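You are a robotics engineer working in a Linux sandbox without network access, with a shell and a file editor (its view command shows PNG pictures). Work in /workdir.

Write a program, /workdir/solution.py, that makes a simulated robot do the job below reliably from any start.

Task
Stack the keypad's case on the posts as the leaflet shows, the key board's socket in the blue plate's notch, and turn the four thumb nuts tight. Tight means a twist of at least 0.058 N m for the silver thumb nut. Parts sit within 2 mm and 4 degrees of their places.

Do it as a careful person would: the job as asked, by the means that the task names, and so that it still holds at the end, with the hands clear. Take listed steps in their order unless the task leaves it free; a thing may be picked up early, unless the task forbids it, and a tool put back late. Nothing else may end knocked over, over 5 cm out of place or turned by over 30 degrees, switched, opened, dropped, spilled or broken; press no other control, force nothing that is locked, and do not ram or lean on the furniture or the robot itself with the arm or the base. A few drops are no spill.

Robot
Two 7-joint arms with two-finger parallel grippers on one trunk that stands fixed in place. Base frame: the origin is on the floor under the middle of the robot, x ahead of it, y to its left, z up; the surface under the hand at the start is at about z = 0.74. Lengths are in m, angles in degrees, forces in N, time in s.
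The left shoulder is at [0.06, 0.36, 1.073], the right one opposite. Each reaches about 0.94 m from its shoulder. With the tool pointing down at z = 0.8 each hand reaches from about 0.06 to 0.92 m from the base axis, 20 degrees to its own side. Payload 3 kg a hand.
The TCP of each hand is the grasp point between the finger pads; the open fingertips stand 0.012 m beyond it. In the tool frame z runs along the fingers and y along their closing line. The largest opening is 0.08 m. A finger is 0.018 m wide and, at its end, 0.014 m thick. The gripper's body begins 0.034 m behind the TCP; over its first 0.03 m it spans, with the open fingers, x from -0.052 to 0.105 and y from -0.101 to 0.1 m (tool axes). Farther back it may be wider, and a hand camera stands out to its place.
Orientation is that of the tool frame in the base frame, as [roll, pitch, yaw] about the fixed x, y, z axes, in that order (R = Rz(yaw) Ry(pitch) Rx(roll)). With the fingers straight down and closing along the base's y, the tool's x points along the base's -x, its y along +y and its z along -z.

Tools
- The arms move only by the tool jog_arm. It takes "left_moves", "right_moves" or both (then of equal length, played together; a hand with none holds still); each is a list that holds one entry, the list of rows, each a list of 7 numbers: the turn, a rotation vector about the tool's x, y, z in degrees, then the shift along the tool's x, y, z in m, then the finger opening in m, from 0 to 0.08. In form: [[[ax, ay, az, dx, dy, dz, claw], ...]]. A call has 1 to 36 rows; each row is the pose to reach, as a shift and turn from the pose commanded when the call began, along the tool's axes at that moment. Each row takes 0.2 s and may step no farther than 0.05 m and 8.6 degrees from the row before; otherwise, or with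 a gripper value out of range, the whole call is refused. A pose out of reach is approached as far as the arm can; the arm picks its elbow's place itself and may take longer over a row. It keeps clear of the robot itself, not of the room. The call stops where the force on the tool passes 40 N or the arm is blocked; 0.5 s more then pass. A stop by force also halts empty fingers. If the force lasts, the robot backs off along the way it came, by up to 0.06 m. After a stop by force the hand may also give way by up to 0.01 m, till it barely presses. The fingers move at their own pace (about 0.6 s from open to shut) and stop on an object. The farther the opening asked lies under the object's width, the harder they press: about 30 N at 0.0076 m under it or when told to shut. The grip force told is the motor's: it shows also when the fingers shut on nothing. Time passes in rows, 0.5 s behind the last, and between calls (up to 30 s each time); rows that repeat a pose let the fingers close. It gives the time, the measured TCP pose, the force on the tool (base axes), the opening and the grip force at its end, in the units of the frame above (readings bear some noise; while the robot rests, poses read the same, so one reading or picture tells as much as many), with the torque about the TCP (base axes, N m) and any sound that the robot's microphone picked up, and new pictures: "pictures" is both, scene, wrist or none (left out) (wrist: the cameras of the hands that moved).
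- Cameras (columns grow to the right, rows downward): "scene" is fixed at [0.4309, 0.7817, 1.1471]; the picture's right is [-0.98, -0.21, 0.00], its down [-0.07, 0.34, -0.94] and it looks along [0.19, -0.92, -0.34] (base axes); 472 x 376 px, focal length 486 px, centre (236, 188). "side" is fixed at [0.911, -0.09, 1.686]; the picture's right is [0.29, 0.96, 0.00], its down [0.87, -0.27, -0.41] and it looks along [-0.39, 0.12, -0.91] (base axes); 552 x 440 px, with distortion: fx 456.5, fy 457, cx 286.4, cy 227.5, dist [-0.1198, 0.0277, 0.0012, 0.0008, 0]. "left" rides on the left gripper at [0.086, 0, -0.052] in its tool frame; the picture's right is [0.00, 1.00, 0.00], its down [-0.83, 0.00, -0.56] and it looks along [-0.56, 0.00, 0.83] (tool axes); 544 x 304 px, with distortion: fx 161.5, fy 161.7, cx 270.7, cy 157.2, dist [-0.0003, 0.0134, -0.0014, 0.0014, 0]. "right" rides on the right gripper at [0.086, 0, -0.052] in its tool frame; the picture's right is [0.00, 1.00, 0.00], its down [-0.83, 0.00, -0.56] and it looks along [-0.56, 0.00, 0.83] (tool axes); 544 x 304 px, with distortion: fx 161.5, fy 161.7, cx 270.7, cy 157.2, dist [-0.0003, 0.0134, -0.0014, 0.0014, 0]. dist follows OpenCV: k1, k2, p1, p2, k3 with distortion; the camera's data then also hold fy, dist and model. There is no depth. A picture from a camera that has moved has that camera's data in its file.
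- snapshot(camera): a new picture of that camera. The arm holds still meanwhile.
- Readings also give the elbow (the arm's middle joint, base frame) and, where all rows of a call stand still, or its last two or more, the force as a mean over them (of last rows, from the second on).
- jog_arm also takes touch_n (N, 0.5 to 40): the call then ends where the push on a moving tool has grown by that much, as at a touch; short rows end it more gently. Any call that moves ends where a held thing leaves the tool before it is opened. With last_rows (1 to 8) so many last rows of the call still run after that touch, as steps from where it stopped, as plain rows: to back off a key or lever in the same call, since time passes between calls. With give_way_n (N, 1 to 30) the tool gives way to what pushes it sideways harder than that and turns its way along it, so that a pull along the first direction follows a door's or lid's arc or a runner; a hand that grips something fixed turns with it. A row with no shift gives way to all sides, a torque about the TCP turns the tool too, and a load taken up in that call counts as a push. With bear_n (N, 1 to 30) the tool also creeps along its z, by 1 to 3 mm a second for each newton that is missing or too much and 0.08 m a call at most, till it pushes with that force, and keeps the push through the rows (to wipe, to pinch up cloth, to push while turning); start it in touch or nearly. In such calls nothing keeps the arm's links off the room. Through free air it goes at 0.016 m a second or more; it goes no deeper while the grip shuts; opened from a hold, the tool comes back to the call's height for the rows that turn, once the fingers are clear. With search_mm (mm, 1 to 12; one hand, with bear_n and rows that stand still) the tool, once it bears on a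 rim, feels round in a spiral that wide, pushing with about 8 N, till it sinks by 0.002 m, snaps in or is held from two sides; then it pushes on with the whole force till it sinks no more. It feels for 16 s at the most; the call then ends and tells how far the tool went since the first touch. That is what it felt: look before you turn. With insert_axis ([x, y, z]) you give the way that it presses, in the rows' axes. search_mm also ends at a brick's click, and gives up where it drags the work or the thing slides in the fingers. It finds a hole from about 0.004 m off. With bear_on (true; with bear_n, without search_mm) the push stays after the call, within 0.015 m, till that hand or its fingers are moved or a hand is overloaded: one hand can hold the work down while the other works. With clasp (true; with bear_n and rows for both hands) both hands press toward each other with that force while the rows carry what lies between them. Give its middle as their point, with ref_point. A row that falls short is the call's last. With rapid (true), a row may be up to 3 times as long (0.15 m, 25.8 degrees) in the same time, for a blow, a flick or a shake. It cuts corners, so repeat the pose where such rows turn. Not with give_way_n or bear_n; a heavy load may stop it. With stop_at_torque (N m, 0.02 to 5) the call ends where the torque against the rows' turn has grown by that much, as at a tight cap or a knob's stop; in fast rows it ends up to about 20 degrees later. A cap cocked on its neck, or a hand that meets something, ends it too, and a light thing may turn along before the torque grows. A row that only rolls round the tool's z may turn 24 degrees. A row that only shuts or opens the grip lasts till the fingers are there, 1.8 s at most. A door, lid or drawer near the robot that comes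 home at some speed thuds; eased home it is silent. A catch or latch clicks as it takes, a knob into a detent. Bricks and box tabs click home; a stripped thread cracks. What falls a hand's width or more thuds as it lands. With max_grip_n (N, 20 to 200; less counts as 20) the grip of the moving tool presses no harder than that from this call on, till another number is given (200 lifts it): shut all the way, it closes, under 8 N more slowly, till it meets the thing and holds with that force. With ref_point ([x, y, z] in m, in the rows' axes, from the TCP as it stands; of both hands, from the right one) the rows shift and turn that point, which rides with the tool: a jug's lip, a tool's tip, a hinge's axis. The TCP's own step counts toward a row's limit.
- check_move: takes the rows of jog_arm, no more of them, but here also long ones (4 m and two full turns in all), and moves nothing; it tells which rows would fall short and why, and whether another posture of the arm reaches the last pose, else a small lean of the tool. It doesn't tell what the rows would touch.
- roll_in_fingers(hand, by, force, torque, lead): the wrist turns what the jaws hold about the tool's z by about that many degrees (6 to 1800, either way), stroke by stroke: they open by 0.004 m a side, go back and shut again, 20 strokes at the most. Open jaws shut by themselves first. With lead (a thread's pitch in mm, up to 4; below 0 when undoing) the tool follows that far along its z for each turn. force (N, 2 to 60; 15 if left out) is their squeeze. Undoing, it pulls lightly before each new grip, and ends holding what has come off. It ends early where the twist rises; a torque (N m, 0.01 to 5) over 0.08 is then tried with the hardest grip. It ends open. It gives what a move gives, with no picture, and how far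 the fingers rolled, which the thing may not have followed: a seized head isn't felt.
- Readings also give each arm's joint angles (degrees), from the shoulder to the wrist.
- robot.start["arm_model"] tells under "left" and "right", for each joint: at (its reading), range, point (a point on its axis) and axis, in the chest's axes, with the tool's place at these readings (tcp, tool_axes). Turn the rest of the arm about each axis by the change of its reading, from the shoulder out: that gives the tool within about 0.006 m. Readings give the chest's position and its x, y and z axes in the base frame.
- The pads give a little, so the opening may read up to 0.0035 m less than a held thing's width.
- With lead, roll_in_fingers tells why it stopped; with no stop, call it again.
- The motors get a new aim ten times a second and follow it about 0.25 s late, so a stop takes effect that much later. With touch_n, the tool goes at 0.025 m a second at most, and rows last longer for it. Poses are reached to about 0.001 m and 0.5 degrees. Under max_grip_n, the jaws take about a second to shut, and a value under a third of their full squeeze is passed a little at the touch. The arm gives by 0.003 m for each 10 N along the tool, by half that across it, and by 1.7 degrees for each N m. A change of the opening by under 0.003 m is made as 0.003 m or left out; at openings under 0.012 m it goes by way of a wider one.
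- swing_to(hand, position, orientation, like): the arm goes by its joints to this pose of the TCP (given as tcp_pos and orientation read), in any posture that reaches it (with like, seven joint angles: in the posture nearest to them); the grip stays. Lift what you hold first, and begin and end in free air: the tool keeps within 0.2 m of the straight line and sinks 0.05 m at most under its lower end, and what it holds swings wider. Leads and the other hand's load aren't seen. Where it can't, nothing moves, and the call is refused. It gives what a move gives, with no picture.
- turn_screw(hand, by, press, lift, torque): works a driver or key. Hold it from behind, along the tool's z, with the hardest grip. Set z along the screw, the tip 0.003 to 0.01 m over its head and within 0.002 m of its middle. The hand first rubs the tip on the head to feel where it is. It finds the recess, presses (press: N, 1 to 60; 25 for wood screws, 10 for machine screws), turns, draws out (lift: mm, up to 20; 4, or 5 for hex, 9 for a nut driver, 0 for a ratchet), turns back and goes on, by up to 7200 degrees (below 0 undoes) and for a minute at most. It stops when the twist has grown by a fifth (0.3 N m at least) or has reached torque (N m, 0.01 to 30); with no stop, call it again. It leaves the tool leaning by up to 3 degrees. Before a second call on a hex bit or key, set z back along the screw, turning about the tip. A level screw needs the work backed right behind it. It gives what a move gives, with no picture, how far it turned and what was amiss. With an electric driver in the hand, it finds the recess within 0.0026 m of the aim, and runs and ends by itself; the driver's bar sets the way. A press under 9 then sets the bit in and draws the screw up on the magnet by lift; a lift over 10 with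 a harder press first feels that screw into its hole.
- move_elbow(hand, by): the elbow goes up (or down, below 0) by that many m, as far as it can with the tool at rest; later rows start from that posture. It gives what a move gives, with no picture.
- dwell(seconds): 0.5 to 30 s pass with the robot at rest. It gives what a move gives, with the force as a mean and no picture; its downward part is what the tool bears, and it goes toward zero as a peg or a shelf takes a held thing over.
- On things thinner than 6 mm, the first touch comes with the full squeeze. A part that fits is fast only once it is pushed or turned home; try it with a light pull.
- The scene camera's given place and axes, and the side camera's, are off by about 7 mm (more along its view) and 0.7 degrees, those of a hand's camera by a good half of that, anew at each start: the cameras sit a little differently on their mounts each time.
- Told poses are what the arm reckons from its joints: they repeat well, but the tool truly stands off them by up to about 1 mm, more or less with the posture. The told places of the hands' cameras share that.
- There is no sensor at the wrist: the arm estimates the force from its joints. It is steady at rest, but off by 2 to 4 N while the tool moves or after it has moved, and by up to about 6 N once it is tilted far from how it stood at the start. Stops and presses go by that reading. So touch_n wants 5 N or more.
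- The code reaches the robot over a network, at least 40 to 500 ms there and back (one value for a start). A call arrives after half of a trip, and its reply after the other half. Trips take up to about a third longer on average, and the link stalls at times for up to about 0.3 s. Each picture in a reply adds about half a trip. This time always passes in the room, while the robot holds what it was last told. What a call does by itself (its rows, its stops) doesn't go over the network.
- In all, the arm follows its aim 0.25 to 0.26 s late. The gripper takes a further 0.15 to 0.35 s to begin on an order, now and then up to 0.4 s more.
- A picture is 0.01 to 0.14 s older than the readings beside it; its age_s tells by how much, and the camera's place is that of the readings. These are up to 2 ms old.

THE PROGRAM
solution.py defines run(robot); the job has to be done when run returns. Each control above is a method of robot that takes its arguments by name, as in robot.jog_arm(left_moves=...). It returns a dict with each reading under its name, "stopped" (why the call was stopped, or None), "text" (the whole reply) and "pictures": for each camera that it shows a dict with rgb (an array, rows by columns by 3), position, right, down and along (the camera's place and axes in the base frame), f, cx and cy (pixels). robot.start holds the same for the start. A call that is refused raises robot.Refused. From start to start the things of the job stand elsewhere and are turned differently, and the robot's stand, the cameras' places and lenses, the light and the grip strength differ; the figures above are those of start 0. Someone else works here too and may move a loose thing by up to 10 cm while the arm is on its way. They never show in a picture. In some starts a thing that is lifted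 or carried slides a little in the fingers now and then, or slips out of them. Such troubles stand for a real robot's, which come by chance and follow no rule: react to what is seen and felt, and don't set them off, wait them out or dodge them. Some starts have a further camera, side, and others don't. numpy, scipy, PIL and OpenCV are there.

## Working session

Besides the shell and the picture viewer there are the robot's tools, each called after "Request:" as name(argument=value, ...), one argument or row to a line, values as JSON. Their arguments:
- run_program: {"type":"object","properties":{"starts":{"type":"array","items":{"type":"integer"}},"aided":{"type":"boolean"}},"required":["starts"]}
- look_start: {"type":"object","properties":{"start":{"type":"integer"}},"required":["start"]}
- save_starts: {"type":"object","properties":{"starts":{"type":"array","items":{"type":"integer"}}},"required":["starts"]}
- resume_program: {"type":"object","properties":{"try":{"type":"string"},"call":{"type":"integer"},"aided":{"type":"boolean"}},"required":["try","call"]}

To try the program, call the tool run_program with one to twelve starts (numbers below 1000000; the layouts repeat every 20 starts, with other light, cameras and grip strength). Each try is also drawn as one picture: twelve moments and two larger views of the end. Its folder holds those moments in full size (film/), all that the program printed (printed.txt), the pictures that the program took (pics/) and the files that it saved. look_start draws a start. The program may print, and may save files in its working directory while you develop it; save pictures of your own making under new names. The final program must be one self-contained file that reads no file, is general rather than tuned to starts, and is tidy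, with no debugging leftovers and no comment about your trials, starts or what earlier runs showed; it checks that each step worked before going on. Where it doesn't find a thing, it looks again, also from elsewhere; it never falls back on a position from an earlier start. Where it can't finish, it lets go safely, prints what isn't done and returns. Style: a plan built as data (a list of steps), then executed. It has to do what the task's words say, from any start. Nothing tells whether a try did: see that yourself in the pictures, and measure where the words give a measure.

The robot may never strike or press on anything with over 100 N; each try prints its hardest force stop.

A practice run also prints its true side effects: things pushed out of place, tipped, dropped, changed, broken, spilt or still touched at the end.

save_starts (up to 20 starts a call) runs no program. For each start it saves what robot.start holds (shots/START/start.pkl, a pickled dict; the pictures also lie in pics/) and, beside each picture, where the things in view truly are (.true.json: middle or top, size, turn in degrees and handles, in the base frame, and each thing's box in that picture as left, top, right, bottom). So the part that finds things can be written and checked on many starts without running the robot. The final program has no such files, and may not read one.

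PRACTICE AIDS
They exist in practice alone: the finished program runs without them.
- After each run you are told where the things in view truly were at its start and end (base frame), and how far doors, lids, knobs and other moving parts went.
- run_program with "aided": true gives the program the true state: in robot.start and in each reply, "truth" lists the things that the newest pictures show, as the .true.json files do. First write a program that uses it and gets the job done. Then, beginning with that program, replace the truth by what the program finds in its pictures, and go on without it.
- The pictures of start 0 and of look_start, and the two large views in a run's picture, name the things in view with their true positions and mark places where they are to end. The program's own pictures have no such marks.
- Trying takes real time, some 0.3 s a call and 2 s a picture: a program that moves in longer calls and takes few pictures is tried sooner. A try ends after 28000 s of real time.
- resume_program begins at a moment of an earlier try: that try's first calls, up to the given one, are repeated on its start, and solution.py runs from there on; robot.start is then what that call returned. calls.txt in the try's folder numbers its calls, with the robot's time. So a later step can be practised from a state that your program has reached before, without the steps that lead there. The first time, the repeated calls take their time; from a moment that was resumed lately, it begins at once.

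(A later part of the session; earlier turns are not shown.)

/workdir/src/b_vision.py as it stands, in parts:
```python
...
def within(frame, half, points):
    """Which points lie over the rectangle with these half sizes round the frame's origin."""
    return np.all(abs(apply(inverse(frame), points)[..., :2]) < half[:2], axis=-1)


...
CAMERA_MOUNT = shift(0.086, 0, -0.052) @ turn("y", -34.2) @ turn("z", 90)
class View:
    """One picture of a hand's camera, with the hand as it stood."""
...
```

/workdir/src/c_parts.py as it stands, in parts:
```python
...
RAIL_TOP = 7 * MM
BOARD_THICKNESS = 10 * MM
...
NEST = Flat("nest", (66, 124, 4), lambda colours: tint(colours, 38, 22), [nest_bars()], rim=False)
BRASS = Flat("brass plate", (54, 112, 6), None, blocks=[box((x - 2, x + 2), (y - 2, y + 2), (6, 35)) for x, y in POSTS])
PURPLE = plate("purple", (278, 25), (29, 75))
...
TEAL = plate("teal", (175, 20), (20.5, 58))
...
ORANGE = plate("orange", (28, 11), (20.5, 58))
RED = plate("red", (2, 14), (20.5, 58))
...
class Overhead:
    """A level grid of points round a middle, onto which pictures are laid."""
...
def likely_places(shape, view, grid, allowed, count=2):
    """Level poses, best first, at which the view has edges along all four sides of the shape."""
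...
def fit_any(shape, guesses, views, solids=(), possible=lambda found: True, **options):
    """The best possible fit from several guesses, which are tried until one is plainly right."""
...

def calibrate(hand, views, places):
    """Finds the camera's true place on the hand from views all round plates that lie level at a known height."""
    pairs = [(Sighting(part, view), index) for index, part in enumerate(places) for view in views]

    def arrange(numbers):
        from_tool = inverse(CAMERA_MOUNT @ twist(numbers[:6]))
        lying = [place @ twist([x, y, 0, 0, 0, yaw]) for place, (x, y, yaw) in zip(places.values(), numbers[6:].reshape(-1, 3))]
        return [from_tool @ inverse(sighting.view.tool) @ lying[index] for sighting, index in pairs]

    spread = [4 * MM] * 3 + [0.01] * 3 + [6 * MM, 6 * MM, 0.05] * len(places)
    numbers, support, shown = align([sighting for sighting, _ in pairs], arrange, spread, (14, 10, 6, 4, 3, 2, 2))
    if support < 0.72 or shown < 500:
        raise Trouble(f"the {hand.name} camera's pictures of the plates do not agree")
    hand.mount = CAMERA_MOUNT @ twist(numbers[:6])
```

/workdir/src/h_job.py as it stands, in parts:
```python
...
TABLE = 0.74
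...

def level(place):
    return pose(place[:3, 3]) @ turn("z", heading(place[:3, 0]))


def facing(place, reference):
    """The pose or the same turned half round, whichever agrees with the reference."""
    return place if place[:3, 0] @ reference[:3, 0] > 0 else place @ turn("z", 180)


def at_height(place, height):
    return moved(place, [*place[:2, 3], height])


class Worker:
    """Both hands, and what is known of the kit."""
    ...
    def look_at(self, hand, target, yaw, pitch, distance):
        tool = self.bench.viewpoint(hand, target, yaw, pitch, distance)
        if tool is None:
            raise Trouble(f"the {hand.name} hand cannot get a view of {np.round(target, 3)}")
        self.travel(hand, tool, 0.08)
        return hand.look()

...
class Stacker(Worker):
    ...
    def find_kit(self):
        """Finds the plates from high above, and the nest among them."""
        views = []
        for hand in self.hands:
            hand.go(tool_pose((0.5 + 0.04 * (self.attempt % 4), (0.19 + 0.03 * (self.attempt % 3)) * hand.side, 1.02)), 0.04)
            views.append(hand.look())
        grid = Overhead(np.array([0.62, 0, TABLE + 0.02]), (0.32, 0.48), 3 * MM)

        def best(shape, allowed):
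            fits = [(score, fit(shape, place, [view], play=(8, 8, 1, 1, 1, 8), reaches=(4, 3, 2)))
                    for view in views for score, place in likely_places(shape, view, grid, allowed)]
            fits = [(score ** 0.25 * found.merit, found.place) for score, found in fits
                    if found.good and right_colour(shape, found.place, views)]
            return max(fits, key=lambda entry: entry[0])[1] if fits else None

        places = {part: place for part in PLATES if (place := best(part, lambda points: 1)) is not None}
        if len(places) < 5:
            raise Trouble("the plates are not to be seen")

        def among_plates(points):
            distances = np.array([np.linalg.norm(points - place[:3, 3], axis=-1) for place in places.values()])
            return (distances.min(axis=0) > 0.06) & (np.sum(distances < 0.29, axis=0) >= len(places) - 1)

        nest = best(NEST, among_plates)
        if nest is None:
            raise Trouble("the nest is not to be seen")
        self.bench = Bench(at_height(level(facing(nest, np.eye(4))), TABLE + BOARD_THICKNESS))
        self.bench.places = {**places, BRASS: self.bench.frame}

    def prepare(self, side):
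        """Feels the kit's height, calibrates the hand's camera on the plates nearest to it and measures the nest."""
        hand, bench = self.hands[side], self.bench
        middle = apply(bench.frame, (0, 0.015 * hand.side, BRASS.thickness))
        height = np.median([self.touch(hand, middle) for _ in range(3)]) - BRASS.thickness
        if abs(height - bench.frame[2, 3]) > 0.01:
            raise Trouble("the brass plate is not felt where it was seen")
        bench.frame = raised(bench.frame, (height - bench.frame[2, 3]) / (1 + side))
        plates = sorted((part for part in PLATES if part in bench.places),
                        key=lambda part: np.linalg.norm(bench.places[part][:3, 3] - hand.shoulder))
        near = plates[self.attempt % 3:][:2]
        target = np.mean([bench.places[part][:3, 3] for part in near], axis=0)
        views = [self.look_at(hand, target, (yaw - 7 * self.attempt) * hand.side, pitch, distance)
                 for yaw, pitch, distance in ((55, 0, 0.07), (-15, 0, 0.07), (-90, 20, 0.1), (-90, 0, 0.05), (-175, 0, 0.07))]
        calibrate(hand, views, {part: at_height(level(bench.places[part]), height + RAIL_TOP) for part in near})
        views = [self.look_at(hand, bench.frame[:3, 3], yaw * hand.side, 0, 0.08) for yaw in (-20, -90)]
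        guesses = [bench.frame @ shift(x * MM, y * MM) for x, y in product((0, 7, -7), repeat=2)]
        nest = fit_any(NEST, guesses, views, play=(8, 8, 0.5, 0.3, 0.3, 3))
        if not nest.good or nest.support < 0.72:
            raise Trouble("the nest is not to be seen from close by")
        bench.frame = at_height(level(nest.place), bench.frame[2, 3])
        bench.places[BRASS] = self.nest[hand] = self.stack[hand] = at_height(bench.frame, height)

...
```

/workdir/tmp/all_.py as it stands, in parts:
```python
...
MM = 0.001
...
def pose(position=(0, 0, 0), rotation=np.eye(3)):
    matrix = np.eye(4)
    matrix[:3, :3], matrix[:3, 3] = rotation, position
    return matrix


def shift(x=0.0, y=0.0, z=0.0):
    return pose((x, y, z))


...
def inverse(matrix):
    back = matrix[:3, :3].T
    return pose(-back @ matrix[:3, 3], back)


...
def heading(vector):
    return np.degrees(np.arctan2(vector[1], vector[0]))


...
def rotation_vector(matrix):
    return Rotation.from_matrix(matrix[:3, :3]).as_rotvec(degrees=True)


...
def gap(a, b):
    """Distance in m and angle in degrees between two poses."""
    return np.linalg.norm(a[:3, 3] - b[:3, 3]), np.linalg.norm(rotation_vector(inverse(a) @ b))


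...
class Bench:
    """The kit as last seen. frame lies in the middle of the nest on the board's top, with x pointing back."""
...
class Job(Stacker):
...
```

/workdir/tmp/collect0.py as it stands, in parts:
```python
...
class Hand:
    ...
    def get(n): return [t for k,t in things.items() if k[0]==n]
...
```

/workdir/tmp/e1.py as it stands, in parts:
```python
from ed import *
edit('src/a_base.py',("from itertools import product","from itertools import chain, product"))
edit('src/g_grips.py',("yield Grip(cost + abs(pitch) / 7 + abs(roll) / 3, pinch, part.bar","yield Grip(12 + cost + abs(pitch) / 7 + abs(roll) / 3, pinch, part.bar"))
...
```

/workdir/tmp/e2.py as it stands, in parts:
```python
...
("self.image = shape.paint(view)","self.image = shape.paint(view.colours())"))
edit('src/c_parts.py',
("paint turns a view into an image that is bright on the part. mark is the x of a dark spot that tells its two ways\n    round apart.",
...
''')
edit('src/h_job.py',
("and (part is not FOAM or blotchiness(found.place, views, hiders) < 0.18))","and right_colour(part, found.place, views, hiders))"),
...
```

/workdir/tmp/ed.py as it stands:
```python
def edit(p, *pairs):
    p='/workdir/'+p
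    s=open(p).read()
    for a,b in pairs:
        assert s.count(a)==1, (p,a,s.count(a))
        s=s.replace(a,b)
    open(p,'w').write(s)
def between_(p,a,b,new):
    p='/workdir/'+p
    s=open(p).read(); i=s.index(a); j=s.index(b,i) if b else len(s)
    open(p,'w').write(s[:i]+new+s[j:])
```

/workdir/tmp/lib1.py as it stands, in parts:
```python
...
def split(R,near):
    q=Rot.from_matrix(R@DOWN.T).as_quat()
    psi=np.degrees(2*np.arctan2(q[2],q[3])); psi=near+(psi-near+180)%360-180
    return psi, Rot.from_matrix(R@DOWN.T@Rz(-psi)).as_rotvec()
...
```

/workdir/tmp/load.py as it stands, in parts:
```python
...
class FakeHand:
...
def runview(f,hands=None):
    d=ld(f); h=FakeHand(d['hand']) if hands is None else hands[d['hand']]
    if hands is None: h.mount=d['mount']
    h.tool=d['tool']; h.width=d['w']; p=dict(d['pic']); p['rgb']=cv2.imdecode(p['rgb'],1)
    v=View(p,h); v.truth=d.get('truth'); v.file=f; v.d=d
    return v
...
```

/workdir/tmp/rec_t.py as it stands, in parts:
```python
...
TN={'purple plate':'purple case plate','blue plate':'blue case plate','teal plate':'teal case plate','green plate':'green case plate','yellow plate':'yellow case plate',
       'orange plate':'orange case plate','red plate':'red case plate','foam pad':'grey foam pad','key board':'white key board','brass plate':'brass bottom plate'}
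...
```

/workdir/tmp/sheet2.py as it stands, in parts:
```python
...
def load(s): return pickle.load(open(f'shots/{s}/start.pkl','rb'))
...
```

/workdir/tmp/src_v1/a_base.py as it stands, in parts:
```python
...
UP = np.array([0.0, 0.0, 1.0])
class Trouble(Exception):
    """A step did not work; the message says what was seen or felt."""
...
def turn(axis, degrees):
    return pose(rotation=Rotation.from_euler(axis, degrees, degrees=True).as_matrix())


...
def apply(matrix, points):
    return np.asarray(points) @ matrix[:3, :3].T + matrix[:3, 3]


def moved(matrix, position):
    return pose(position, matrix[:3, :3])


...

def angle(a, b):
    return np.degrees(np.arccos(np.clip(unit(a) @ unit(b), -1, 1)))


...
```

Request:
save_starts(
  starts=[360,361,362,363,364,365,366,367,368,369,370,371,372,373,374,375,376,377,378,379],
)

```text
shots/360: start.pkl, pics/000_scene.true.json, pics/000_right.true.json, pics/000_left.true.json, pics/000_side.true.json
shots/361: start.pkl, pics/000_scene.true.json, pics/000_right.true.json, pics/000_left.true.json, pics/000_side.true.json
shots/362: start.pkl, pics/000_scene.true.json, pics/000_right.true.json, pics/000_left.true.json, pics/000_side.true.json
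shots/363: start.pkl, pics/000_scene.true.json, pics/000_right.true.json, pics/000_left.true.json, pics/000_side.true.json
shots/364: start.pkl, pics/000_scene.true.json, pics/000_right.true.json, pics/000_left.true.json, pics/000_side.true.json
shots/365: start.pkl, pics/000_scene.true.json, pics/000_right.true.json, pics/000_left.true.json, pics/000_side.true.json
shots/366: start.pkl, pics/000_scene.true.json, pics/000_right.true.json, pics/000_left.true.json, pics/000_side.true.json
shots/367: start.pkl, pics/000_scene.true.json, pics/000_right.true.json, pics/000_left.true.json, pics/000_side.true.json
shots/368: start.pkl, pics/000_scene.true.json, pics/000_right.true.json, pics/000_left.true.json, pics/000_side.true.json
shots/369: start.pkl, pics/000_scene.true.json, pics/000_right.true.json, pics/000_left.true.json, pics/000_side.true.json
shots/370: start.pkl, pics/000_scene.true.json, pics/000_right.true.json, pics/000_left.true.json, pics/000_side.true.json
shots/371: start.pkl, pics/000_scene.true.json, pics/000_right.true.json, pics/000_left.true.json, pics/000_side.true.json
shots/372: start.pkl, pics/000_scene.true.json, pics/000_right.true.json, pics/000_left.true.json, pics/000_side.true.json
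shots/373: start.pkl, pics/000_scene.true.json, pics/000_right.true.json, pics/000_left.true.json, pics/000_side.true.json
shots/374: start.pkl, pics/000_scene.true.json, pics/000_right.true.json, pics/000_left.true.json, pics/000_side.true.json
shots/375: start.pkl, pics/000_scene.true.json, pics/000_right.true.json, pics/000_left.true.json, pics/000_side.true.json
shots/376: start.pkl, pics/000_scene.true.json, pics/000_right.true.json, pics/000_left.true.json, pics/000_side.true.json
shots/377: start.pkl, pics/000_scene.true.json, pics/000_right.true.json, pics/000_left.true.json, pics/000_side.true.json
shots/378: start.pkl, pics/000_scene.true.json, pics/000_right.true.json, pics/000_left.true.json, pics/000_side.true.json
shots/379: start.pkl, pics/000_scene.true.json, pics/000_right.true.json, pics/000_left.true.json, pics/000_side.true.json
```

Request:
save_starts(
  starts=[380,381,382,383,384,385,386,387,388,389,390,391,392,393,394,395,396,397,398,399],
)

```text
shots/380: start.pkl, pics/000_scene.true.json, pics/000_right.true.json, pics/000_left.true.json, pics/000_side.true.json
shots/381: start.pkl, pics/000_scene.true.json, pics/000_right.true.json, pics/000_left.true.json, pics/000_side.true.json
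shots/382: start.pkl, pics/000_scene.true.json, pics/000_right.true.json, pics/000_left.true.json, pics/000_side.true.json
shots/383: start.pkl, pics/000_scene.true.json, pics/000_right.true.json, pics/000_left.true.json, pics/000_side.true.json
shots/384: start.pkl, pics/000_scene.true.json, pics/000_right.true.json, pics/000_left.true.json, pics/000_side.true.json
shots/385: start.pkl, pics/000_scene.true.json, pics/000_right.true.json, pics/000_left.true.json, pics/000_side.true.json
shots/386: start.pkl, pics/000_scene.true.json, pics/000_right.true.json, pics/000_left.true.json, pics/000_side.true.json
shots/387: start.pkl, pics/000_scene.true.json, pics/000_right.true.json, pics/000_left.true.json, pics/000_side.true.json
shots/388: start.pkl, pics/000_scene.true.json, pics/000_right.true.json, pics/000_left.true.json, pics/000_side.true.json
shots/389: start.pkl, pics/000_scene.true.json, pics/000_right.true.json, pics/000_left.true.json, pics/000_side.true.json
shots/390: start.pkl, pics/000_scene.true.json, pics/000_right.true.json, pics/000_left.true.json, pics/000_side.true.json
shots/391: start.pkl, pics/000_scene.true.json, pics/000_right.true.json, pics/000_left.true.json, pics/000_side.true.json
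shots/392: start.pkl, pics/000_scene.true.json, pics/000_right.true.json, pics/000_left.true.json, pics/000_side.true.json
shots/393: start.pkl, pics/000_scene.true.json, pics/000_right.true.json, pics/000_left.true.json, pics/000_side.true.json
shots/394: start.pkl, pics/000_scene.true.json, pics/000_right.true.json, pics/000_left.true.json, pics/000_side.true.json
shots/395: start.pkl, pics/000_scene.true.json, pics/000_right.true.json, pics/000_left.true.json, pics/000_side.true.json
shots/396: start.pkl, pics/000_scene.true.json, pics/000_right.true.json, pics/000_left.true.json, pics/000_side.true.json
shots/397: start.pkl, pics/000_scene.true.json, pics/000_right.true.json, pics/000_left.true.json, pics/000_side.true.json
shots/398: start.pkl, pics/000_scene.true.json, pics/000_right.true.json, pics/000_left.true.json, pics/000_side.true.json
shots/399: start.pkl, pics/000_scene.true.json, pics/000_right.true.json, pics/000_left.true.json, pics/000_side.true.json
```

```bash
cd /workdir/tmp; export OMP_NUM_THREADS=1; cat > fk_t.py <<'EOF'
from rec_t import *
import json
k,K=int(sys.argv[1]),int(sys.argv[2])
for s in list(range(300,400))[k::K]:
    class RR: start=ld(f'/workdir/shots/{s}/start.pkl')
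    J=Job(RR); T={}
    for f in glob.glob(f'/workdir/shots/{s}/pics/*.true.json'):
        d=json.load(open(f)); d=d if isinstance(d,list) else d.get('things',d)
        for t in d: T[t['name']]=t
    for h in J.hands:
        h.go=lambda *a:None; h.look=(lambda h:lambda:View(RR.start['pictures'][h.name],h))(h)
    try: J.find_kit()
    except Trouble as e: print(s,'TROUBLE',e,flush=True); continue
    err={p.name:np.linalg.norm(P[:2,3]-T[TN[p.name]]['centre'][:2])*1000 for p,P in J.bench.places.items() if TN[p.name] in T}
    bad={n:round(e) for n,e in err.items() if e>20}
    print(s,len(J.bench.places)-1,f"nest {err['brass plate']:.0f} {heading(J.bench.frame[:3,0]):.0f} max {max(err.values()):.0f}",'BAD '+str(bad) if bad else '',flush=True)
EOF
python3 fk_t.py 0 2 > f0.txt 2>&1 & python3 fk_t.py 1 2 > f1.txt 2>&1; wait; cat f0.txt f1.txt | sort | awk '{printf "%s | ", $0} END{print ""}'
```

```text
                                          ~~~^^^^^^^^^^^^^^^ |     print(s,len(J.bench.places)-1,f"nest {err['brass plate']:.0f} {heading(J.bench.frame[:3,0]):.0f} max {max(err.values()):.0f}",'BAD '+str(bad) if bad else '',flush=True) |   File "/workdir/tmp/fk_t.py", line 16, in <module> | 300 7 nest 8 2 max 9  | 301 7 nest 8 -0 max 8  | 302 7 nest 8 0 max 11  | 303 7 nest 8 0 max 10  | 304 7 nest 24 0 max 26 BAD {'orange plate': 26, 'brass plate': 24} | 305 7 nest 11 0 max 11  | 306 7 nest 9 0 max 9  | 307 7 nest 6 0 max 6  | 308 7 nest 7 -1 max 18  | 309 7 nest 5 0 max 10  | 310 7 nest 4 0 max 4  | 311 7 nest 14 1 max 14  | 312 6 nest 5 -0 max 5  | 313 7 nest 8 -0 max 8  | 314 7 nest 6 -1 max 8  | 315 7 nest 14 1 max 14  | 316 7 nest 8 0 max 8  | 317 7 nest 9 -0 max 9  | 318 7 nest 9 -1 max 9  | 319 7 nest 3 -0 max 4  | 320 7 nest 6 1 max 6  | 321 7 nest 8 -0 max 8  |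 322 7 nest 9 -0 max 10  | 323 7 nest 8 -1 max 14  | 324 7 nest 8 0 max 17  | 326 7 nest 9 0 max 9  | 328 7 nest 3 0 max 5  | 330 7 nest 12 -1 max 16  | 332 7 nest 6 -0 max 6  | 334 7 nest 8 -0 max 8  | 336 6 nest 6 -0 max 13  | 338 7 nest 7 -1 max 7  | 340 7 nest 4 1 max 17  | 342 7 nest 5 1 max 7  | 344 7 nest 15 1 max 15  | 346 7 nest 9 -0 max 9  | 348 7 nest 13 -1 max 13  | 350 7 nest 6 -1 max 9  | 352 7 nest 8 -0 max 20 BAD {'green plate': 20} | 354 7 nest 1 -0 max 6  | 356 7 nest 11 -0 max 12  | 358 7 nest 9 -0 max 14  | 360 7 nest 9 -0 max 9  | 362 7 nest 11 0 max 11  | 364 7 nest 2 0 max 7  | 366 7 nest 7 -0 max 7  | 368 7 nest 7 -1 max 7  | 370 7 nest 8 -1 max 8  | 372 7 nest 4 0 max 4  | 374 6 nest 13 -1 max 13  | 376 7 nest 10 -0 max 10  | 378 7 nest 9 -0 max 9  | 380 7 nest 12 1 max 16  | 382 7 nest 12 -0 max 12  | 384 7 nest 15 1 max 15  | 386 6 nest 15 -1 max 15  | 388 7 nest 3 0 max 3  | 390 7 nest 5 0 max 6  | 392 6 nest 6 -1 max 6  | 394 7 nest 7 1 max 7  | 396 7 nest 11 0 max 11  | 398 7 nest 5 0 max 19  | KeyError: 'brass plate' | Traceback (most recent call last): | 
```

```bash
cd /workdir/tmp; export OMP_NUM_THREADS=1; sed -i "s/    try: J.find_kit()/    T.setdefault('brass bottom plate',dict(centre=(np.array(T['purple case plate']['centre'])+T['red case plate']['centre'])\/2))\n    try: J.find_kit()/; s/list(range(300,400))\[k::K\]/list(range(325,400,2))[k::K]/" fk_t.py; cat > fk2_t.py <<'EOF'
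from rec_t import *
import os
seen=set()
for run in sorted(glob.glob('/workdir/runs/0[2-4]*_start*')):
    s=run.split('start')[1]
    if s in seen or not os.path.exists(run+'/v003.pkl'): continue
    V=[runview(f'{run}/v00{i}.pkl') for i in (1,2)]
    if not V[0].truth or V[0].hand.name!='left' or V[0].tool[2,3]<1: continue
    seen.add(s); T={t['name']:t for v in V for t in v.truth}
    J=Job(R)
    for h,v in zip(J.hands,V): h.go=lambda *a:None; h.look=(lambda v:lambda:v)(v)
    try: J.find_kit()
    except Trouble as e: print(s,'TROUBLE',e,flush=True); continue
    err={p.name:np.linalg.norm(P[:2,3]-T[TN[p.name]]['centre'][:2])*1000 for p,P in J.bench.places.items() if TN[p.name] in T}
    print(s,len(J.bench.places)-1,f"n{err.get('brass plate',-1):.0f} m{max(err.values()):.0f}",flush=True)
EOF
python3 fk_t.py 0 1 > f0.txt 2>&1 & timeout 560 python3 fk2_t.py > f1.txt 2>&1; wait; for f in f0 f1; do cat $f.txt | awk '{printf "%s | ", $0} END{print ""}'; done
```

```text
325 7 nest 7 -0 max 7  | 327 7 nest 9 -1 max 9  | 329 7 nest 5 1 max 8  | 331 7 nest 11 -0 max 11  | 333 6 nest 11 -0 max 11  | 335 7 nest 7 0 max 7  | 337 7 nest 11 1 max 11  | 339 7 nest 5 -0 max 8  | 341 7 nest 5 1 max 13  | 343 7 nest 8 -0 max 13  | 345 7 nest 9 -0 max 9  | 347 7 nest 10 0 max 10  | 349 7 nest 9 -0 max 12  | 351 7 nest 7 1 max 7  | 353 7 nest 8 -0 max 8  | 355 7 nest 8 -0 max 8  | 357 7 nest 6 0 max 6  | 359 7 nest 13 -1 max 13  | 361 6 nest 9 -0 max 10  | 363 7 nest 10 -2 max 10  | 365 7 nest 2 2 max 10  | 367 7 nest 12 -1 max 12  | 369 7 nest 6 -0 max 6  | 371 7 nest 11 0 max 11  | 373 7 nest 11 0 max 11  | 375 7 nest 5 1 max 9  | 377 7 nest 2 -0 max 6  | 379 7 nest 2 0 max 11  | 381 7 nest 7 -0 max 7  | 383 7 nest 21 3 max 21 BAD {'brass plate': 21} | 385 7 nest 9 -0 max 9  | 387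 7 nest 3 0 max 9  | 389 7 nest 7 1 max 8  | 391 7 nest 3 -0 max 9  | 393 7 nest 10 0 max 10  | 395 7 nest 13 -1 max 13  | 397 7 nest 3 -1 max 8  | 399 7 nest 6 -1 max 7  | 
60 7 n2 m8 | 62 7 n9 m9 | 63 7 n4 m9 | 64 7 n9 m9 | 66 7 n4 m10 | 68 7 n8 m11 | 71 7 n8 m8 | 72 7 n2 m7 | 73 7 n3 m5 | 74 7 n5 m7 | 77 7 n7 m7 | 78 7 n11 m11 | 80 7 n7 m14 | 82 7 n4 m10 | 83 7 n18 m18 | 84 7 n6 m15 | 86 7 n7 m7 | 88 7 n12 m14 | 91 7 n11 m11 | 92 7 n5 m10 | 93 7 n9 m9 | 94 7 n8 m8 | 95 7 n9 m19 | 96 7 n6 m6 | 103 7 n12 m13 | 106 7 n8 m8 | 111 7 n2 m9 | 115 7 n9 m9 | 81 7 n2 m6 | 85 7 n8 m8 | 87 7 n3 m6 | 89 7 n9 m9 | 90 7 n6 m6 | 97 7 n12 m12 | 98 7 n12 m14 | 99 7 n9 m9 | 100 7 n7 m17 | 101 7 n8 m8 | 102 7 n9 m9 | 104 7 n10 m18 | 108 7 n6 m13 | 109 7 n8 m8 | 112 7 n8 m8 | 113 7 n6 m6 | 114 7 n5 m10 | 116 7 n11 m11 | 118 7 n11 m11 | 119 7 n8 m8 | 120 7 n9 m9 | 122 7 n4 m11 | 123 7 n6 m6 | 124 7 n5 m13 | 126 7 n3 m11 | 127 7 n3 m5 | 128 7 n4 m12 | 131 7 n8 m8 | 133 7 n7 m7 | 134 7 n7 m7 | 135 7 n6 m7 | 136 7 n3 m6 | 140 7 n10 m14 | 141 7 n9 m9 | 146 7 n5 m9 | 147 7 n7 m18 | 148 7 n4 m12 | 152 7 n6 m9 | 153 7 n5 m11 | 156 7 n14 m14 | 203 7 n10 m10 | 
```

```bash
cd /workdir/tmp; export OMP_NUM_THREADS=1; cat > tol_t.py <<'EOF'
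from rec_t import *
import os
k,K=int(sys.argv[1]),int(sys.argv[2]); rng=np.random.default_rng(k)
res={}
for run in sorted(glob.glob('/workdir/runs/03[57]_start*'))[k::K][:8]:
    h=FakeHand('left'); H={'left':h}
    V=[runview(f'{run}/v{i:03d}.pkl',H) for i in range(3,10)] if all(ld(f'{run}/v{i:03d}.pkl')['hand']=='left' for i in range(3,10)) else None
    if V is None: continue
    T={t['name']:t for i in (1,2,3,4,8,9) for t in ld(f'{run}/v{i:03d}.pkl')['truth']}
    good=ld(f'{run}/v008.pkl')['mount']
    for off in (12,18,25,32):
        for rep in range(2):
            a=rng.uniform(0,6.28); d=np.array([np.cos(a),np.sin(a)])*off*MM
            h.mount=CAMERA_MOUNT
            try:
                calibrate(h,V[:5],{p:pose((*(T[TN[p.name]]['centre'][:2]+d),.7573)) for p in (ORANGE,PURPLE)}); ok='ok' if gap(h.mount,good)[0]<1*MM else 'WRONG'
            except Trouble: ok='fail'
            h.mount=good; c=np.array(T['brass bottom plate']['centre'][:2]); F=pose((*(c+d),.7503))
            n=fit_any(NEST,[F@shift(x*MM,y*MM) for x,y in product((0,7,-7),repeat=2)],V[5:],play=(8,8,.5,.3,.3,3))
            ok2='fail' if not n.good or n.support<.72 else 'ok' if np.linalg.norm(n.place[:2,3]-c)<2*MM else 'WRONG'
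            res.setdefault(off,[]).append((ok,ok2))
from collections import Counter
for off in res: print(off,Counter(r[0] for r in res[off]),Counter(r[1] for r in res[off]))
EOF
python3 tol_t.py 0 2 & python3 tol_t.py 1 2; wait
```

```text
12 Counter({'ok': 16}) Counter({'ok': 16})
18 Counter({'ok': 15, 'fail': 1}) Counter({'fail': 8, 'ok': 8})
25 Counter({'fail': 14, 'ok': 2}) Counter({'fail': 13, 'ok': 3})
32 Counter({'fail': 16}) Counter({'fail': 15, 'ok': 1})
12 Counter({'ok': 16}) Counter({'ok': 16})
18 Counter({'ok': 14, 'WRONG': 1, 'fail': 1}) Counter({'ok': 12, 'fail': 4})
25 Counter({'fail': 16}) Counter({'fail': 12, 'ok': 4})
32 Counter({'fail': 16}) Counter({'fail': 16})
```

```bash
cd /workdir/tmp; export OMP_NUM_THREADS=1; cat > e3.py <<'EOF'
from ed import *
helpers='''def level(place):
    return pose(place[:3, 3]) @ turn("z", heading(place[:3, 0]))


def facing(place, reference):
    """The pose or the same turned half round, whichever agrees with the reference."""
    return place if place[:3, 0] @ reference[:3, 0] > 0 else place @ turn("z", 180)


def at_height(place, height):
    return moved(place, [*place[:2, 3], height])


'''
edit('src/h_job.py',(helpers,''))
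edit('src/a_base.py',('def angle(a, b):',helpers+'def angle(a, b):'))
edit('src/c_parts.py',('def calibrate(hand, views, places):','''def find_near(shape, guess, views, calibrated):
    """The pose of a shape that lies level at the height of a guess, but up to 4 cm aside from it."""
    grid = Overhead(apply(guess, shape.thickness * UP), (0.12, 0.12), 2.5 * MM)
    likely = [entry for view in views for entry in likely_places(shape, view, grid, lambda spots: within(guess, np.full(2, 0.04), spots))]
    guesses = [facing(place, guess) for _, place in sorted(likely, key=lambda entry: -entry[0])]
    found = fit_any(shape, guesses + [guess], views, play=(8, 8, 0.5, 0.3, 0.3, 4) if calibrated else (8, 8, 4, 1, 1, 4))
    if not found.good or calibrated and found.support < 0.72:
        raise Trouble(f"the {shape.name} is not to be seen from close by")
    return at_height(level(found.place), guess[2, 3])


def calibrate(hand, views, places):'''))
edit('src/h_job.py',
('''        """Finds the plates from high above, and the nest among them."""''','''        """Finds the plates from high above and the nest among them, and then takes a closer look at the nest."""'''),
('''        self.bench = Bench(at_height(level(facing(nest, np.eye(4))), TABLE + BOARD_THICKNESS))
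        self.bench.places = {**places, BRASS: self.bench.frame}
''','''        bench = self.bench = Bench(at_height(level(facing(nest, np.eye(4))), TABLE + BOARD_THICKNESS))
        bench.places = {**places, BRASS: bench.frame}
        view = self.look_at(self.hands[0], bench.frame[:3, 3], -20 - 25 * (self.attempt % 4), 0, 0.09)
        bench.frame = bench.places[BRASS] = find_near(NEST, bench.frame, [view], calibrated=False)
'''),
('''        calibrate(hand, views, {part: at_height(level(bench.places[part]), height + RAIL_TOP) for part in near})
''','''        guesses = {part: at_height(level(bench.places[part]), height + RAIL_TOP) for part in near}
        calibrate(hand, views, {part: find_near(part, guess, views[2:4], calibrated=False) for part, guess in guesses.items()})
'''),
('''        guesses = [bench.frame @ shift(x * MM, y * MM) for x, y in product((0, 7, -7), repeat=2)]
        nest = fit_any(NEST, guesses, views, play=(8, 8, 0.5, 0.3, 0.3, 3))
        if not nest.good or nest.support < 0.72:
            raise Trouble("the nest is not to be seen from close by")
        bench.frame = at_height(level(nest.place), bench.frame[2, 3])
''','''        bench.frame = find_near(NEST, bench.frame, views, calibrated=True)
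'''))
EOF
python3 e3.py; cat > tol_t.py <<'EOF'
from rec_t import *
import os
k,K=int(sys.argv[1]),int(sys.argv[2]); rng=np.random.default_rng(k); seen=set(); runs=[]
for run in sorted(glob.glob('/workdir/runs/0[2-4]*_start*'))[::-1]:
    s=run.split('start')[1]
    if s in seen or not os.path.exists(run+'/v016.pkl'): continue
    D=[ld(f'{run}/v{i:03d}.pkl') for i in range(1,17)]
    if [d['hand'][0] for d in D]!=list('lr'+'l'*7+'r'*7) or not D[0]['truth'] or D[2]['who'][1]!='prepare': continue
    seen.add(s); runs.append(run)
for run in runs[k::K]:
    T={t['name']:t for i in range(1,17) for t in ld(f'{run}/v{i:03d}.pkl')['truth']}; line=run[-7:].split('t')[-1]
    for name,o,near in (('left',3,(ORANGE,PURPLE)),('right',10,(TEAL,RED))):
        h=FakeHand(name); V=[runview(f'{run}/v{i:03d}.pkl',{name:h}) for i in range(o,o+7)]; good=V[5].d['mount']
        def d(): a=rng.uniform(0,6.28); return np.array([np.cos(a),np.sin(a)])*rng.uniform(15,30)*MM
        c=np.array(T['brass bottom plate']['centre'][:2]); F=pose((*(c+d()),.7503))@turn('z',rng.uniform(-3,3))
        def tryit(f):
            try: return f()
            except Trouble as e: return 'FAIL'
        e=lambda P,c: f"{np.linalg.norm(P[:2,3]-c)*1000:.0f}"
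        line+=' n'+tryit(lambda:e(find_near(NEST,F,V[5:6],False),c))
        def cal():
            P={p:find_near(p,pose((*(T[TN[p.name]]['centre'][:2]+d()),.7573)),V[2:4],False) for p in near}
            calibrate(h,V[:5],P); return max((e(P[p],T[TN[p.name]]['centre'][:2]) for p in near),key=int)+f"/{gap(h.mount,good)[0]*1000:.1f}"
        line+=' c'+tryit(cal); h.mount=good
        line+=' N'+tryit(lambda:e(find_near(NEST,F,V[5:],True),c))
    print(line,flush=True)
EOF
timeout 560 python3 tol_t.py 0 2 > f0.txt 2>&1 & timeout 560 python3 tol_t.py 1 2 > f1.txt 2>&1; wait; cat f0.txt f1.txt | awk '{printf "%s | ", $0} END{print NR}'
```

```text
203 n3 c4/1.0 N1 n13 c5/0.4 N0 | 73 n3 c1/0.6 N0 n3 c3/0.8 N1 | 153 n3 c3/0.2 N0 n2 c3/0.5 N0 | 148 n8 c8/0.5 N1 n11 c3/0.1 N0 | 146 n3 c3/0.4 N1 n5 c5/0.1 N0 | 140 n5 c3/0.1 N2 n5 cFAIL N1 | 135 n5 c5/0.5 N0 n3 c3/0.2 N0 | 133 n3 c6/1.3 N1 n2 c3/0.1 N1 | 128 n7 c4/0.8 N1 n4 c5/1.1 N1 | 126 n1 c2/0.2 N1 n11 c5/0.2 N0 | 122 n4 c4/0.1 N0 n4 c6/0.1 N1 | 119 n2 c2/0.0 N1 n8 c8/0.1 N0 | 116 n8 c8/0.1 N1 n3 c3/0.3 N1 | 113 n3 c2/0.5 N1 n4 c4/0.2 N0 | 109 n4 c4/0.3 N1 n2 c2/0.0 N0 | 104 n9 c8/0.6 N1 n2 c2/0.6 N1 | 101 n2 c0/0.1 N0 n4 c3/0.2 N1 | 99 n4 c4/0.9 N0 n3 c3/0.6 N0 | 97 n2 c2/0.1 N0 n3 c3/0.1 N1 | 89 n3 c4/0.8 N0 n5 c4/0.6 N1 | 85 n5 c5/0.4 N0 n5 c4/0.1 N0 | 115 n3 c2/0.5 N0 n7 c6/0.7 N0 | 106 n5 c5/1.0 N1 n2 c2/0.0 N0 | 96 n6 c6/0.2 N0 n4 c4/0.6 N1 | 94 n6 c8/0.2 N1 n5 c6/0.4 N0 | 92 n5 c3/0.1 N1 n2 c2/0.1 N1 | 88 n9 c7/0.2 N1 n3 c2/0.5 N1 | 84 n3 c3/0.9 N1 n11 c5/0.1 N1 | 82 n2 c2/0.8 N1 n2 c3/0.2 N0 | 78 n4 c3/0.6 N2 n2 c3/0.0 N0 | 72 n2 c2/0.1 N1 n5 c4/0.5 N0 | 66 n4 c4/0.2 N0 n7 c6/0.2 N0 | 63 n4 c3/0.3 N0 n18 c3/0.3 N0 | 124 n3 c3/0.1 N0 n7 c8/0.1 N1 | 156 n5 c4/0.1 N1 n7 c7/0.3 N0 | 152 n5 c4/0.5 N0 n1 c2/0.8 N1 | 147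 n7 c7/1.1 N1 n3 c5/0.2 N0 | 141 n5 c3/0.0 N1 n3 c3/0.8 N0 | 136 n6 c5/0.5 N1 n5 c5/0.1 N0 | 134 n4 c4/0.7 N1 n3 c3/0.6 N1 | 131 n3 c5/0.4 N2 n1 c3/0.7 N2 | 127 n4 c3/0.3 N1 n2 c3/0.0 N0 | 123 n5 c2/1.0 N0 n13 c3/0.2 N0 | 120 n5 c5/0.2 N0 n3 c3/0.7 N1 | 118 n7 c6/0.3 N0 n6 c5/0.4 N0 | 114 n3 c3/0.1 N1 n7 c7/0.3 N1 | 112 n2 c3/0.1 N0 n2 c3/0.1 N0 | 108 n6 c4/0.2 N0 n8 c8/1.1 N1 | 102 n2 c2/0.1 N0 n5 c6/0.1 N0 | 100 n4 c5/0.2 N0 n7 c7/0.2 N1 | 98 n7 c8/0.4 N1 n0 c1/0.5 N0 | 90 n2 c2/0.2 N1 n2 c2/0.1 N0 | 87 n2 c1/0.1 N0 n15 c2/0.1 N0 | 81 n5 c5/0.3 N1 n9 c2/0.3 N0 | 111 n3 c2/0.1 N1 n1 c1/0.5 N0 | 103 n3 c1/0.1 N1 n6 c6/0.4 N0 | 95 n11 cFAIL N1 n3 c4/0.6 N0 | 93 n4 c4/0.0 N1 n4 c3/0.1 N0 | 91 n2 c3/0.2 N1 n7 c6/0.0 N0 | 86 n12 cFAIL N1 n4 c4/0.4 N0 | 83 n8 c7/0.9 N1 n3 c2/0.3 N1 | 80 n2 c2/0.1 N0 n1 c1/0.7 N1 | 74 n4 c5/0.5 N0 n4 c3/0.4 N1 | 68 n2 c3/0.1 N0 n3 c5/0.9 N1 | 64 n3 c2/0.1 N0 nFAIL c1/0.1 N1 | 60 n2 c1/0.1 N0 n9 c9/0.9 N1 | 66
```

```bash
cd /workdir/tmp; export OMP_NUM_THREADS=1; cat > tol2_t.py <<'EOF'
from rec_t import *
import os
rng=np.random.default_rng(1); ims=[]
for s,name,o,near in (('140','right',10,(TEAL,RED)),('95','left',3,(ORANGE,PURPLE)),('86','left',3,(ORANGE,PURPLE))):
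    run=[r for r in sorted(glob.glob(f'/workdir/runs/0[2-4]*_start{s}')) if os.path.exists(r+'/v016.pkl')][-1]
    T={t['name']:t for i in range(1,17) for t in ld(f'{run}/v{i:03d}.pkl')['truth']}
    h=FakeHand(name); V=[runview(f'{run}/v{i:03d}.pkl',{name:h}) for i in range(o,o+7)]; good=V[5].d['mount']
    print(run,(inverse(CAMERA_MOUNT)@good)[:3,3]*1000,rotation_vector(inverse(CAMERA_MOUNT)@good))
    for p in near:
        c=T[TN[p.name]]['centre'][:2]; G=pose((*c,.7573))
        for sub in (V[2:4],V[2:3],V[3:4]):
            f=fit_any(p,[G],sub,play=(8,8,4,1,1,4)); print('  ',p.name,len(sub),f"{f.support:.2f} {f.shown}",(f.place[:3,3]-G[:3,3])*1000)
EOF
python3 tol2_t.py
```

```text
/workdir/runs/042_start140 [-3.27  3.95 13.32] [0.11 0.17 0.02]
   teal plate 2 0.59 390 [-4.06 -8.16  5.27]
   teal plate 1 0.89 204 [-3.02 -6.55 10.8 ]
   teal plate 1 0.91 187 [ -3.22 -10.38   7.34]
   red plate 2 0.53 387 [-2.19 -8.07  5.29]
   red plate 1 0.99 204 [-3.24 -6.59 11.01]
   red plate 1 0.96 185 [ -3.32 -10.54   7.53]
/workdir/runs/025_start95 [ 4.09  5.46 10.35] [ 0.14 -0.02  0.05]
   orange plate 2 0.60 395 [-3.88 10.3   5.24]
   orange plate 1 0.87 204 [-3.23  7.78  9.3 ]
   orange plate 1 0.97 191 [-3.48 10.76  6.07]
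   purple plate 2 0.65 428 [-2.52  9.77  4.03]
   purple plate 1 1.00 222 [-3.34  7.72  9.33]
   purple plate 1 0.96 206 [-3.73 10.81  6.43]
/workdir/runs/025_start86 [ 4.28  0.32 10.94] [ 0.28 -0.11 -0.32]
   orange plate 2 0.66 382 [-3.81  2.42  7.26]
   orange plate 1 0.97 204 [-2.96  2.07 10.38]
   orange plate 1 0.97 180 [-3.29  5.88  8.56]
   purple plate 2 0.55 424 [-2.9   2.49  8.18]
   purple plate 1 0.88 222 [-3.09  2.18 11.03]
   purple plate 1 0.96 202 [-3.54  6.66  9.67]
```

```bash
cd /workdir/tmp; export OMP_NUM_THREADS=1; cat > e4.py <<'EOF'
from ed import *
between_('src/c_parts.py','def find_near(','def calibrate(','''def find_near(shape, guess, views):
    """Roughly where a level shape lies, at the height of a guess but up to 4 cm aside. Each view is taken by itself,
    since the camera need not be calibrated yet."""
    grid, places = Overhead(apply(guess, shape.thickness * UP), (0.12, 0.12), 2.5 * MM), []
    for view in views:
        likely = likely_places(shape, view, grid, lambda points: within(guess, np.full(2, 0.04), points))
        found = fit_any(shape, [place for _, place in likely] + [guess], [view], play=(8, 8, 6, 1, 1, 4))
        places += [facing(found.place, guess)] if found.good else []
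    if not places:
        raise Trouble(f"the {shape.name} is not to be seen from close by")
    return pose([*np.median([place[:2, 3] for place in places], axis=0), guess[2, 3]]) @ turn("z", heading(places[0][:3, 0]))


''')
edit('src/h_job.py',
('''        view = self.look_at(self.hands[0], bench.frame[:3, 3], -20 - 25 * (self.attempt % 4), 0, 0.09)
        bench.frame = bench.places[BRASS] = find_near(NEST, bench.frame, [view], calibrated=False)
''','''        views = [self.look_at(self.hands[0], bench.frame[:3, 3], yaw - 10 * self.attempt, 0, 0.09) for yaw in (-20, -90)]
        bench.frame = bench.places[BRASS] = find_near(NEST, bench.frame, views)
'''),
("find_near(part, guess, views[2:4], calibrated=False)","find_near(part, guess, views)"),
('''        bench.frame = find_near(NEST, bench.frame, views, calibrated=True)
''','''        rough = find_near(NEST, bench.frame, views)
        guesses = [rough @ shift(x * MM, y * MM) for x, y in product((0, 7, -7), repeat=2)]
        nest = fit_any(NEST, guesses, views, play=(8, 8, 0.5, 0.3, 0.3, 3))
        if not nest.good or nest.support < 0.72:
            raise Trouble("the pictures of the nest do not agree")
        bench.frame = at_height(level(nest.place), bench.frame[2, 3])
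'''))
edit('tmp/tol_t.py',("find_near(NEST,F,V[5:6],False)","find_near(NEST,F,V[5:])"),("V[2:4],False)","V[:5])"),
("line+=' N'+tryit(lambda:e(find_near(NEST,F,V[5:],True),c))","""def fin():
            r=find_near(NEST,F,V[5:]); n=fit_any(NEST,[r@shift(x*MM,y*MM) for x,y in product((0,7,-7),repeat=2)],V[5:],play=(8,8,.5,.3,.3,3))
            return e(n.place,c) if n.good and n.support>=.72 else 'FAIL'
        line+=' N'+tryit(fin)"""))
EOF
python3 e4.py; timeout 570 python3 tol_t.py 0 2 > f0.txt 2>&1 & timeout 570 python3 tol_t.py 1 2 > f1.txt 2>&1; wait; cat f0.txt f1.txt | awk '{printf "%s | ", $0} END{print NR}'
```

```text
203 n3 c2/1.0 N1 n14 c3/0.4 N0 | 73 n2 c1/0.6 N0 n3 c3/0.8 N1 | 153 n2 c2/0.2 N0 n1 c1/0.5 N0 | 148 n6 c7/0.5 N1 n5 c2/0.1 N0 | 146 n3 c1/0.4 N1 n4 c4/0.1 N0 | 140 n4 c2/0.1 N2 n3 c5/1.2 N1 | 135 n5 c5/0.5 N0 n3 c2/0.2 N0 | 133 n3 c5/1.3 N1 n2 c2/0.1 N1 | 128 n6 c2/0.8 N1 n4 c3/1.1 N1 | 126 n1 c2/0.2 N1 n8 c4/0.2 N0 | 122 n3 c1/0.1 N0 n3 c4/0.1 N1 | 119 n2 c1/0.0 N1 n7 c5/0.1 N0 | 116 n7 c4/0.1 N1 n3 c2/0.3 N1 | 113 n3 c2/0.5 N1 n3 c3/0.2 N0 | 109 n3 c4/0.3 N1 n1 c2/0.0 N0 | 104 n8 c7/0.6 N1 n2 c2/0.6 N1 | 101 n2 c0/0.1 N0 n3 c3/0.2 N1 | 99 n3 c2/0.9 N0 n3 c1/0.6 N0 | 97 n2 c1/0.1 N0 n2 c2/0.1 N1 | 89 n3 c2/0.8 N0 n4 c1/0.6 N1 | 85 n4 c3/0.4 N0 n9 c4/0.1 N0 | 115 n2 c2/0.5 N0 n2 c4/0.7 N0 | 106 n4 c3/1.0 N1 n2 c2/0.0 N0 | 96 n5 c3/0.2 N0 n3 c2/0.6 N1 | 94 n6 c3/0.2 N1 n4 c5/0.4 N0 | 92 n4 c2/0.1 N1 n2 c2/0.1 N1 | 88 n7 c3/0.2 N1 n3 c1/0.5 N1 | 84 n3 c2/0.9 N1 n9 c1/0.1 N1 | 82 n2 c1/0.8 N1 n4 c2/0.2 N0 | 78 n4 c2/0.6 N2 n2 c2/0.0 N0 | 72 n2 c1/0.1 N1 n4 c4/0.5 N0 | 66 n4 c4/0.2 N0 n5 c2/0.2 N0 | 63 n3 c3/0.3 N0 n10 c2/0.3 N0 | 124 n2 c1/0.1 N0 n6 c7/0.1 N1 | 156 n4 c2/0.1 N1 n6 c7/0.3 N0 | 152 n4 c3/0.5 N0 n4 c2/0.8 N1 | 147 n6 c3/1.1 N1 n3 c2/0.2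 N0 | 141 n4 c2/0.0 N1 n3 c1/0.8 N0 | 136 n5 c5/0.5 N1 n3 c5/0.1 N0 | 134 n3 c3/0.7 N1 n3 c2/0.6 N1 | 131 n3 c4/0.3 N2 n1 c3/0.7 N2 | 127 n3 c3/0.2 N1 n2 c2/0.0 N0 | 123 n4 c2/1.0 N0 n9 c2/0.2 N0 | 120 n4 c3/0.2 N0 n2 c1/0.7 N1 | 118 n6 c2/0.3 N0 n5 c2/0.4 N0 | 114 n2 c1/0.1 N1 n6 c2/0.3 N1 | 112 n2 c2/0.1 N0 n1 c1/0.1 N0 | 108 n5 c4/0.2 N0 n7 c7/1.1 N1 | 102 n2 c1/0.1 N0 n6 c5/0.1 N0 | 100 n5 c3/0.2 N0 n6 c6/0.2 N1 | 98 n6 c5/0.4 N1 n0 c1/0.5 N0 | 90 n2 c1/0.2 N1 n1 c1/0.1 N0 | 87 n1 c1/0.1 N0 n8 c1/0.1 N0 | 81 n4 c4/0.3 N1 n8 c2/0.3 N0 | 111 n3 c2/0.1 N1 n0 c1/0.5 N0 | 103 n2 c1/0.1 N1 n6 c4/0.4 N0 | 95 n9 c7/0.9 N1 n3 c2/0.6 N0 | 93 n3 c4/0.0 N1 n3 c1/0.1 N0 | 91 n2 c3/0.2 N1 n6 c2/0.0 N0 | 86 n7 c4/0.2 N1 n3 c4/0.3 N0 | 83 n6 c1/0.9 N1 n2 c2/0.4 N1 | 80 n1 c1/0.1 N0 n1 c0/0.7 N1 | 74 n3 c3/0.5 N0 n4 c1/0.4 N1 | 68 n1 c2/0.1 N0 n3 c3/0.9 N1 | 64 n2 c1/0.1 N0 n6 c1/0.1 N1 | 60 n2 c1/0.1 N0 n7 c9/0.9 N1 | 66
```

```bash
cd /workdir; grep -v " roll \|elbow" runs/042_start147/log.txt | sed 's/cpu[0-9]* //; s/the commanded pose.*//' | cut -c1-230 | sed -n '22,75p'
```

```text
Trouble, trying to stack the purple plate: drop
[200s v29] recognise purple plate [666.02  68.28 761.06] yaw 3.8 tilt 3.9 true [666.  69. 763.] 3.0 3
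[241s v31] recognise purple plate [666.25  69.49 761.37] yaw 3.2 tilt 3.1 true [666.  69. 763.] 3.0 3
[262s v32] pick purple plate right width 53.3 at [666.14  69.45 761.41] yaw 3.2 tilt 3.2 pinch [  0.   -36.    11.09] yaw 93 lean [ 3. -1.] goal [618.05   0.1  760.1 ] yaw 0.1 tilt 0.0
[271s v33] fit purple plate [618.12  -1.27 803.53] yaw 0.7 tilt 0.3 sup 0.83 n 200
[271s v33] see_load held [-35.37   0.11  10.57] [ 125.09 -125.86    3.28] -> [618.09  -1.21 803.6 ] yaw 0.7 tilt 0.3 true [618.   0. 805.] 0.0 0
[274s v33] feel short 24.8 z 796.2 F [0.4 1.  0.9]
[275s v34] fit purple plate [617.46  -0.61 791.49] yaw -0.2 tilt 0.5 sup 0.83 n 199
[275s v34] see_load held [-35.6    0.13  10.06] [ 125.27 -125.66    4.15] -> [617.37  -0.52 791.59] yaw -0.2 tilt 0.6 true [617.   1. 792.] 0.0 0
[278s v34] feel short 24.3 z 796.0 F [2.  0.9 0.1]
[279s v35] fit purple plate [618.15  -0.13 791.64] yaw 0.3 tilt 0.4 sup 0.82 n 199
[279s v35] see_load held [-35.41   0.12   9.84] [ 125.29 -125.75    4.53] -> [618.12   0.1  791.8 ] yaw 0.3 tilt 0.4 true [618.   1. 792.] 0.0 0
[283s v35] feel short 1.8 z 773.6 F [1.2 0.  3.6]
[292s v37] recognise purple plate [617.95  -0.56 771.83] yaw -0.6 tilt 15.7 true [618.  -2. 773.] 0.0 16
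[301s v37] touch right 789.1 expected 786.2
[310s v37] touch right 764.1 expected 763.3
[316s v39] recognise purple plate [618.63  -0.6  771.98] yaw -0.8 tilt 15.7 true [618.  -2. 773.] 0.0 16
[324s v39] touch right 789.0 expected 786.4
[333s v39] touch right 764.0 expected 763.3
[339s v41] recognise purple plate [618.73  -0.65 771.86] yaw -0.7 tilt 16.1 true [619.  -2. 773.] 0.0 16
[348s v41] touch right 788.9 expected 786.5
[356s v41] touch right 763.6 expected 763.0
[356s v41] settle purple plate False stack [618.05   0.1  750.1 ] yaw 0.1 tilt 0.0 true [619.  -1. 773.] 0.0 16
[365s v43] recognise purple plate [619.09  -1.6  772.14] yaw -0.3 tilt 17.3 true [619.  -1. 773.] 0.0 16
Trouble, trying to stack the purple plate: the right hand did not arrive: it is 7 mm and 1 degrees off
[379s v44] swing_back right [9.1, -0.2, 6.0, 116.3, 0.3, 63.7, 15.2]
[386s v46] recognise purple plate [619.56  -1.33 776.5 ] yaw -0.2 tilt 17.6 true [620.  -1. 777.] -2.0 18
[394s v48] recognise purple plate [620.27  -0.89 774.85] yaw -0.1 tilt 18.1 true [620.  -1. 777.] -2.0 18
[403s v48] touch right 789.6 expected 790.1
[411s v48] touch right 764.1 expected 765.3
[417s v50] recognise purple plate [619.11  -0.47 772.13] yaw -0.9 tilt 16.4 true [619.  -2. 774.] 0.0 17
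[426s v50] touch right 788.8 expected 787.0
[434s v50] touch right 763.6 expected 763.0
[440s v52] recognise purple plate [619.14  -0.45 772.31] yaw -0.9 tilt 16.1 true [619.  -1. 774.] 0.0 17
[450s v52] touch right 789.0 expected 786.9
[458s v52] touch right 764.1 expected 763.5
[458s v52] settle purple plate False stack [618.05   0.1  750.1 ] yaw 0.1 tilt 0.0 true [619.  -1. 774.] 0.0 17
[467s v54] recognise purple plate [618.96  -1.24 773.09] yaw -0.2 tilt 17.5 true [619.  -1. 774.] 0.0 17
Trouble, trying to stack the purple plate: the right hand did not arrive: it is 7 mm and 1 degrees off
[481s v55] swing_back right [6.1, 0.0, 9.1, 116.0, 0.2, 64.0, 15.1]
[487s v57] recognise purple plate [619.69  -1.03 774.77] yaw 0.2 tilt 17.4 true [619.  -1. 775.] -1.0 17
[495s v59] recognise purple plate [619.84  -0.59 773.5 ] yaw -0.5 tilt 16.4 true [619.  -1. 775.] -1.0 17
[504s v59] touch right 789.0 expected 788.5
[513s v59] touch right 764.2 expected 764.3
[519s v61] recognise purple plate [619.32  -0.24 772.19] yaw -0.6 tilt 16.2 true [619.  -1. 774.] 0.0 17
[528s v61] touch right 788.8 expected 786.9
[536s v61] touch right 764.0 expected 763.2
[542s v63] recognise purple plate [619.42  -0.07 772.12] yaw -0.7 tilt 16.0 true [619.  -1. 774.] 0.0 16
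[552s v63] touch right 789.2 expected 786.7
[560s v63] touch right 763.8 expected 763.4
[560s v63] settle purple plate False stack [618.05   0.1  750.1 ] yaw 0.1 tilt 0.0 true [619.  -1. 774.] 0.0 16
[569s v65] recognise purple plate [619.22  -0.87 772.62] yaw 0.2 tilt 16.8 true [619.  -1. 774.] 0.0 16
Trouble, trying to stack the purple plate: the right hand did not arrive: it is 7 mm and 1 degrees off
[580s v66] swing_back right [5.1, -0.1, 10.1, 116.0, 0.2, 64.1, 15.1]
```

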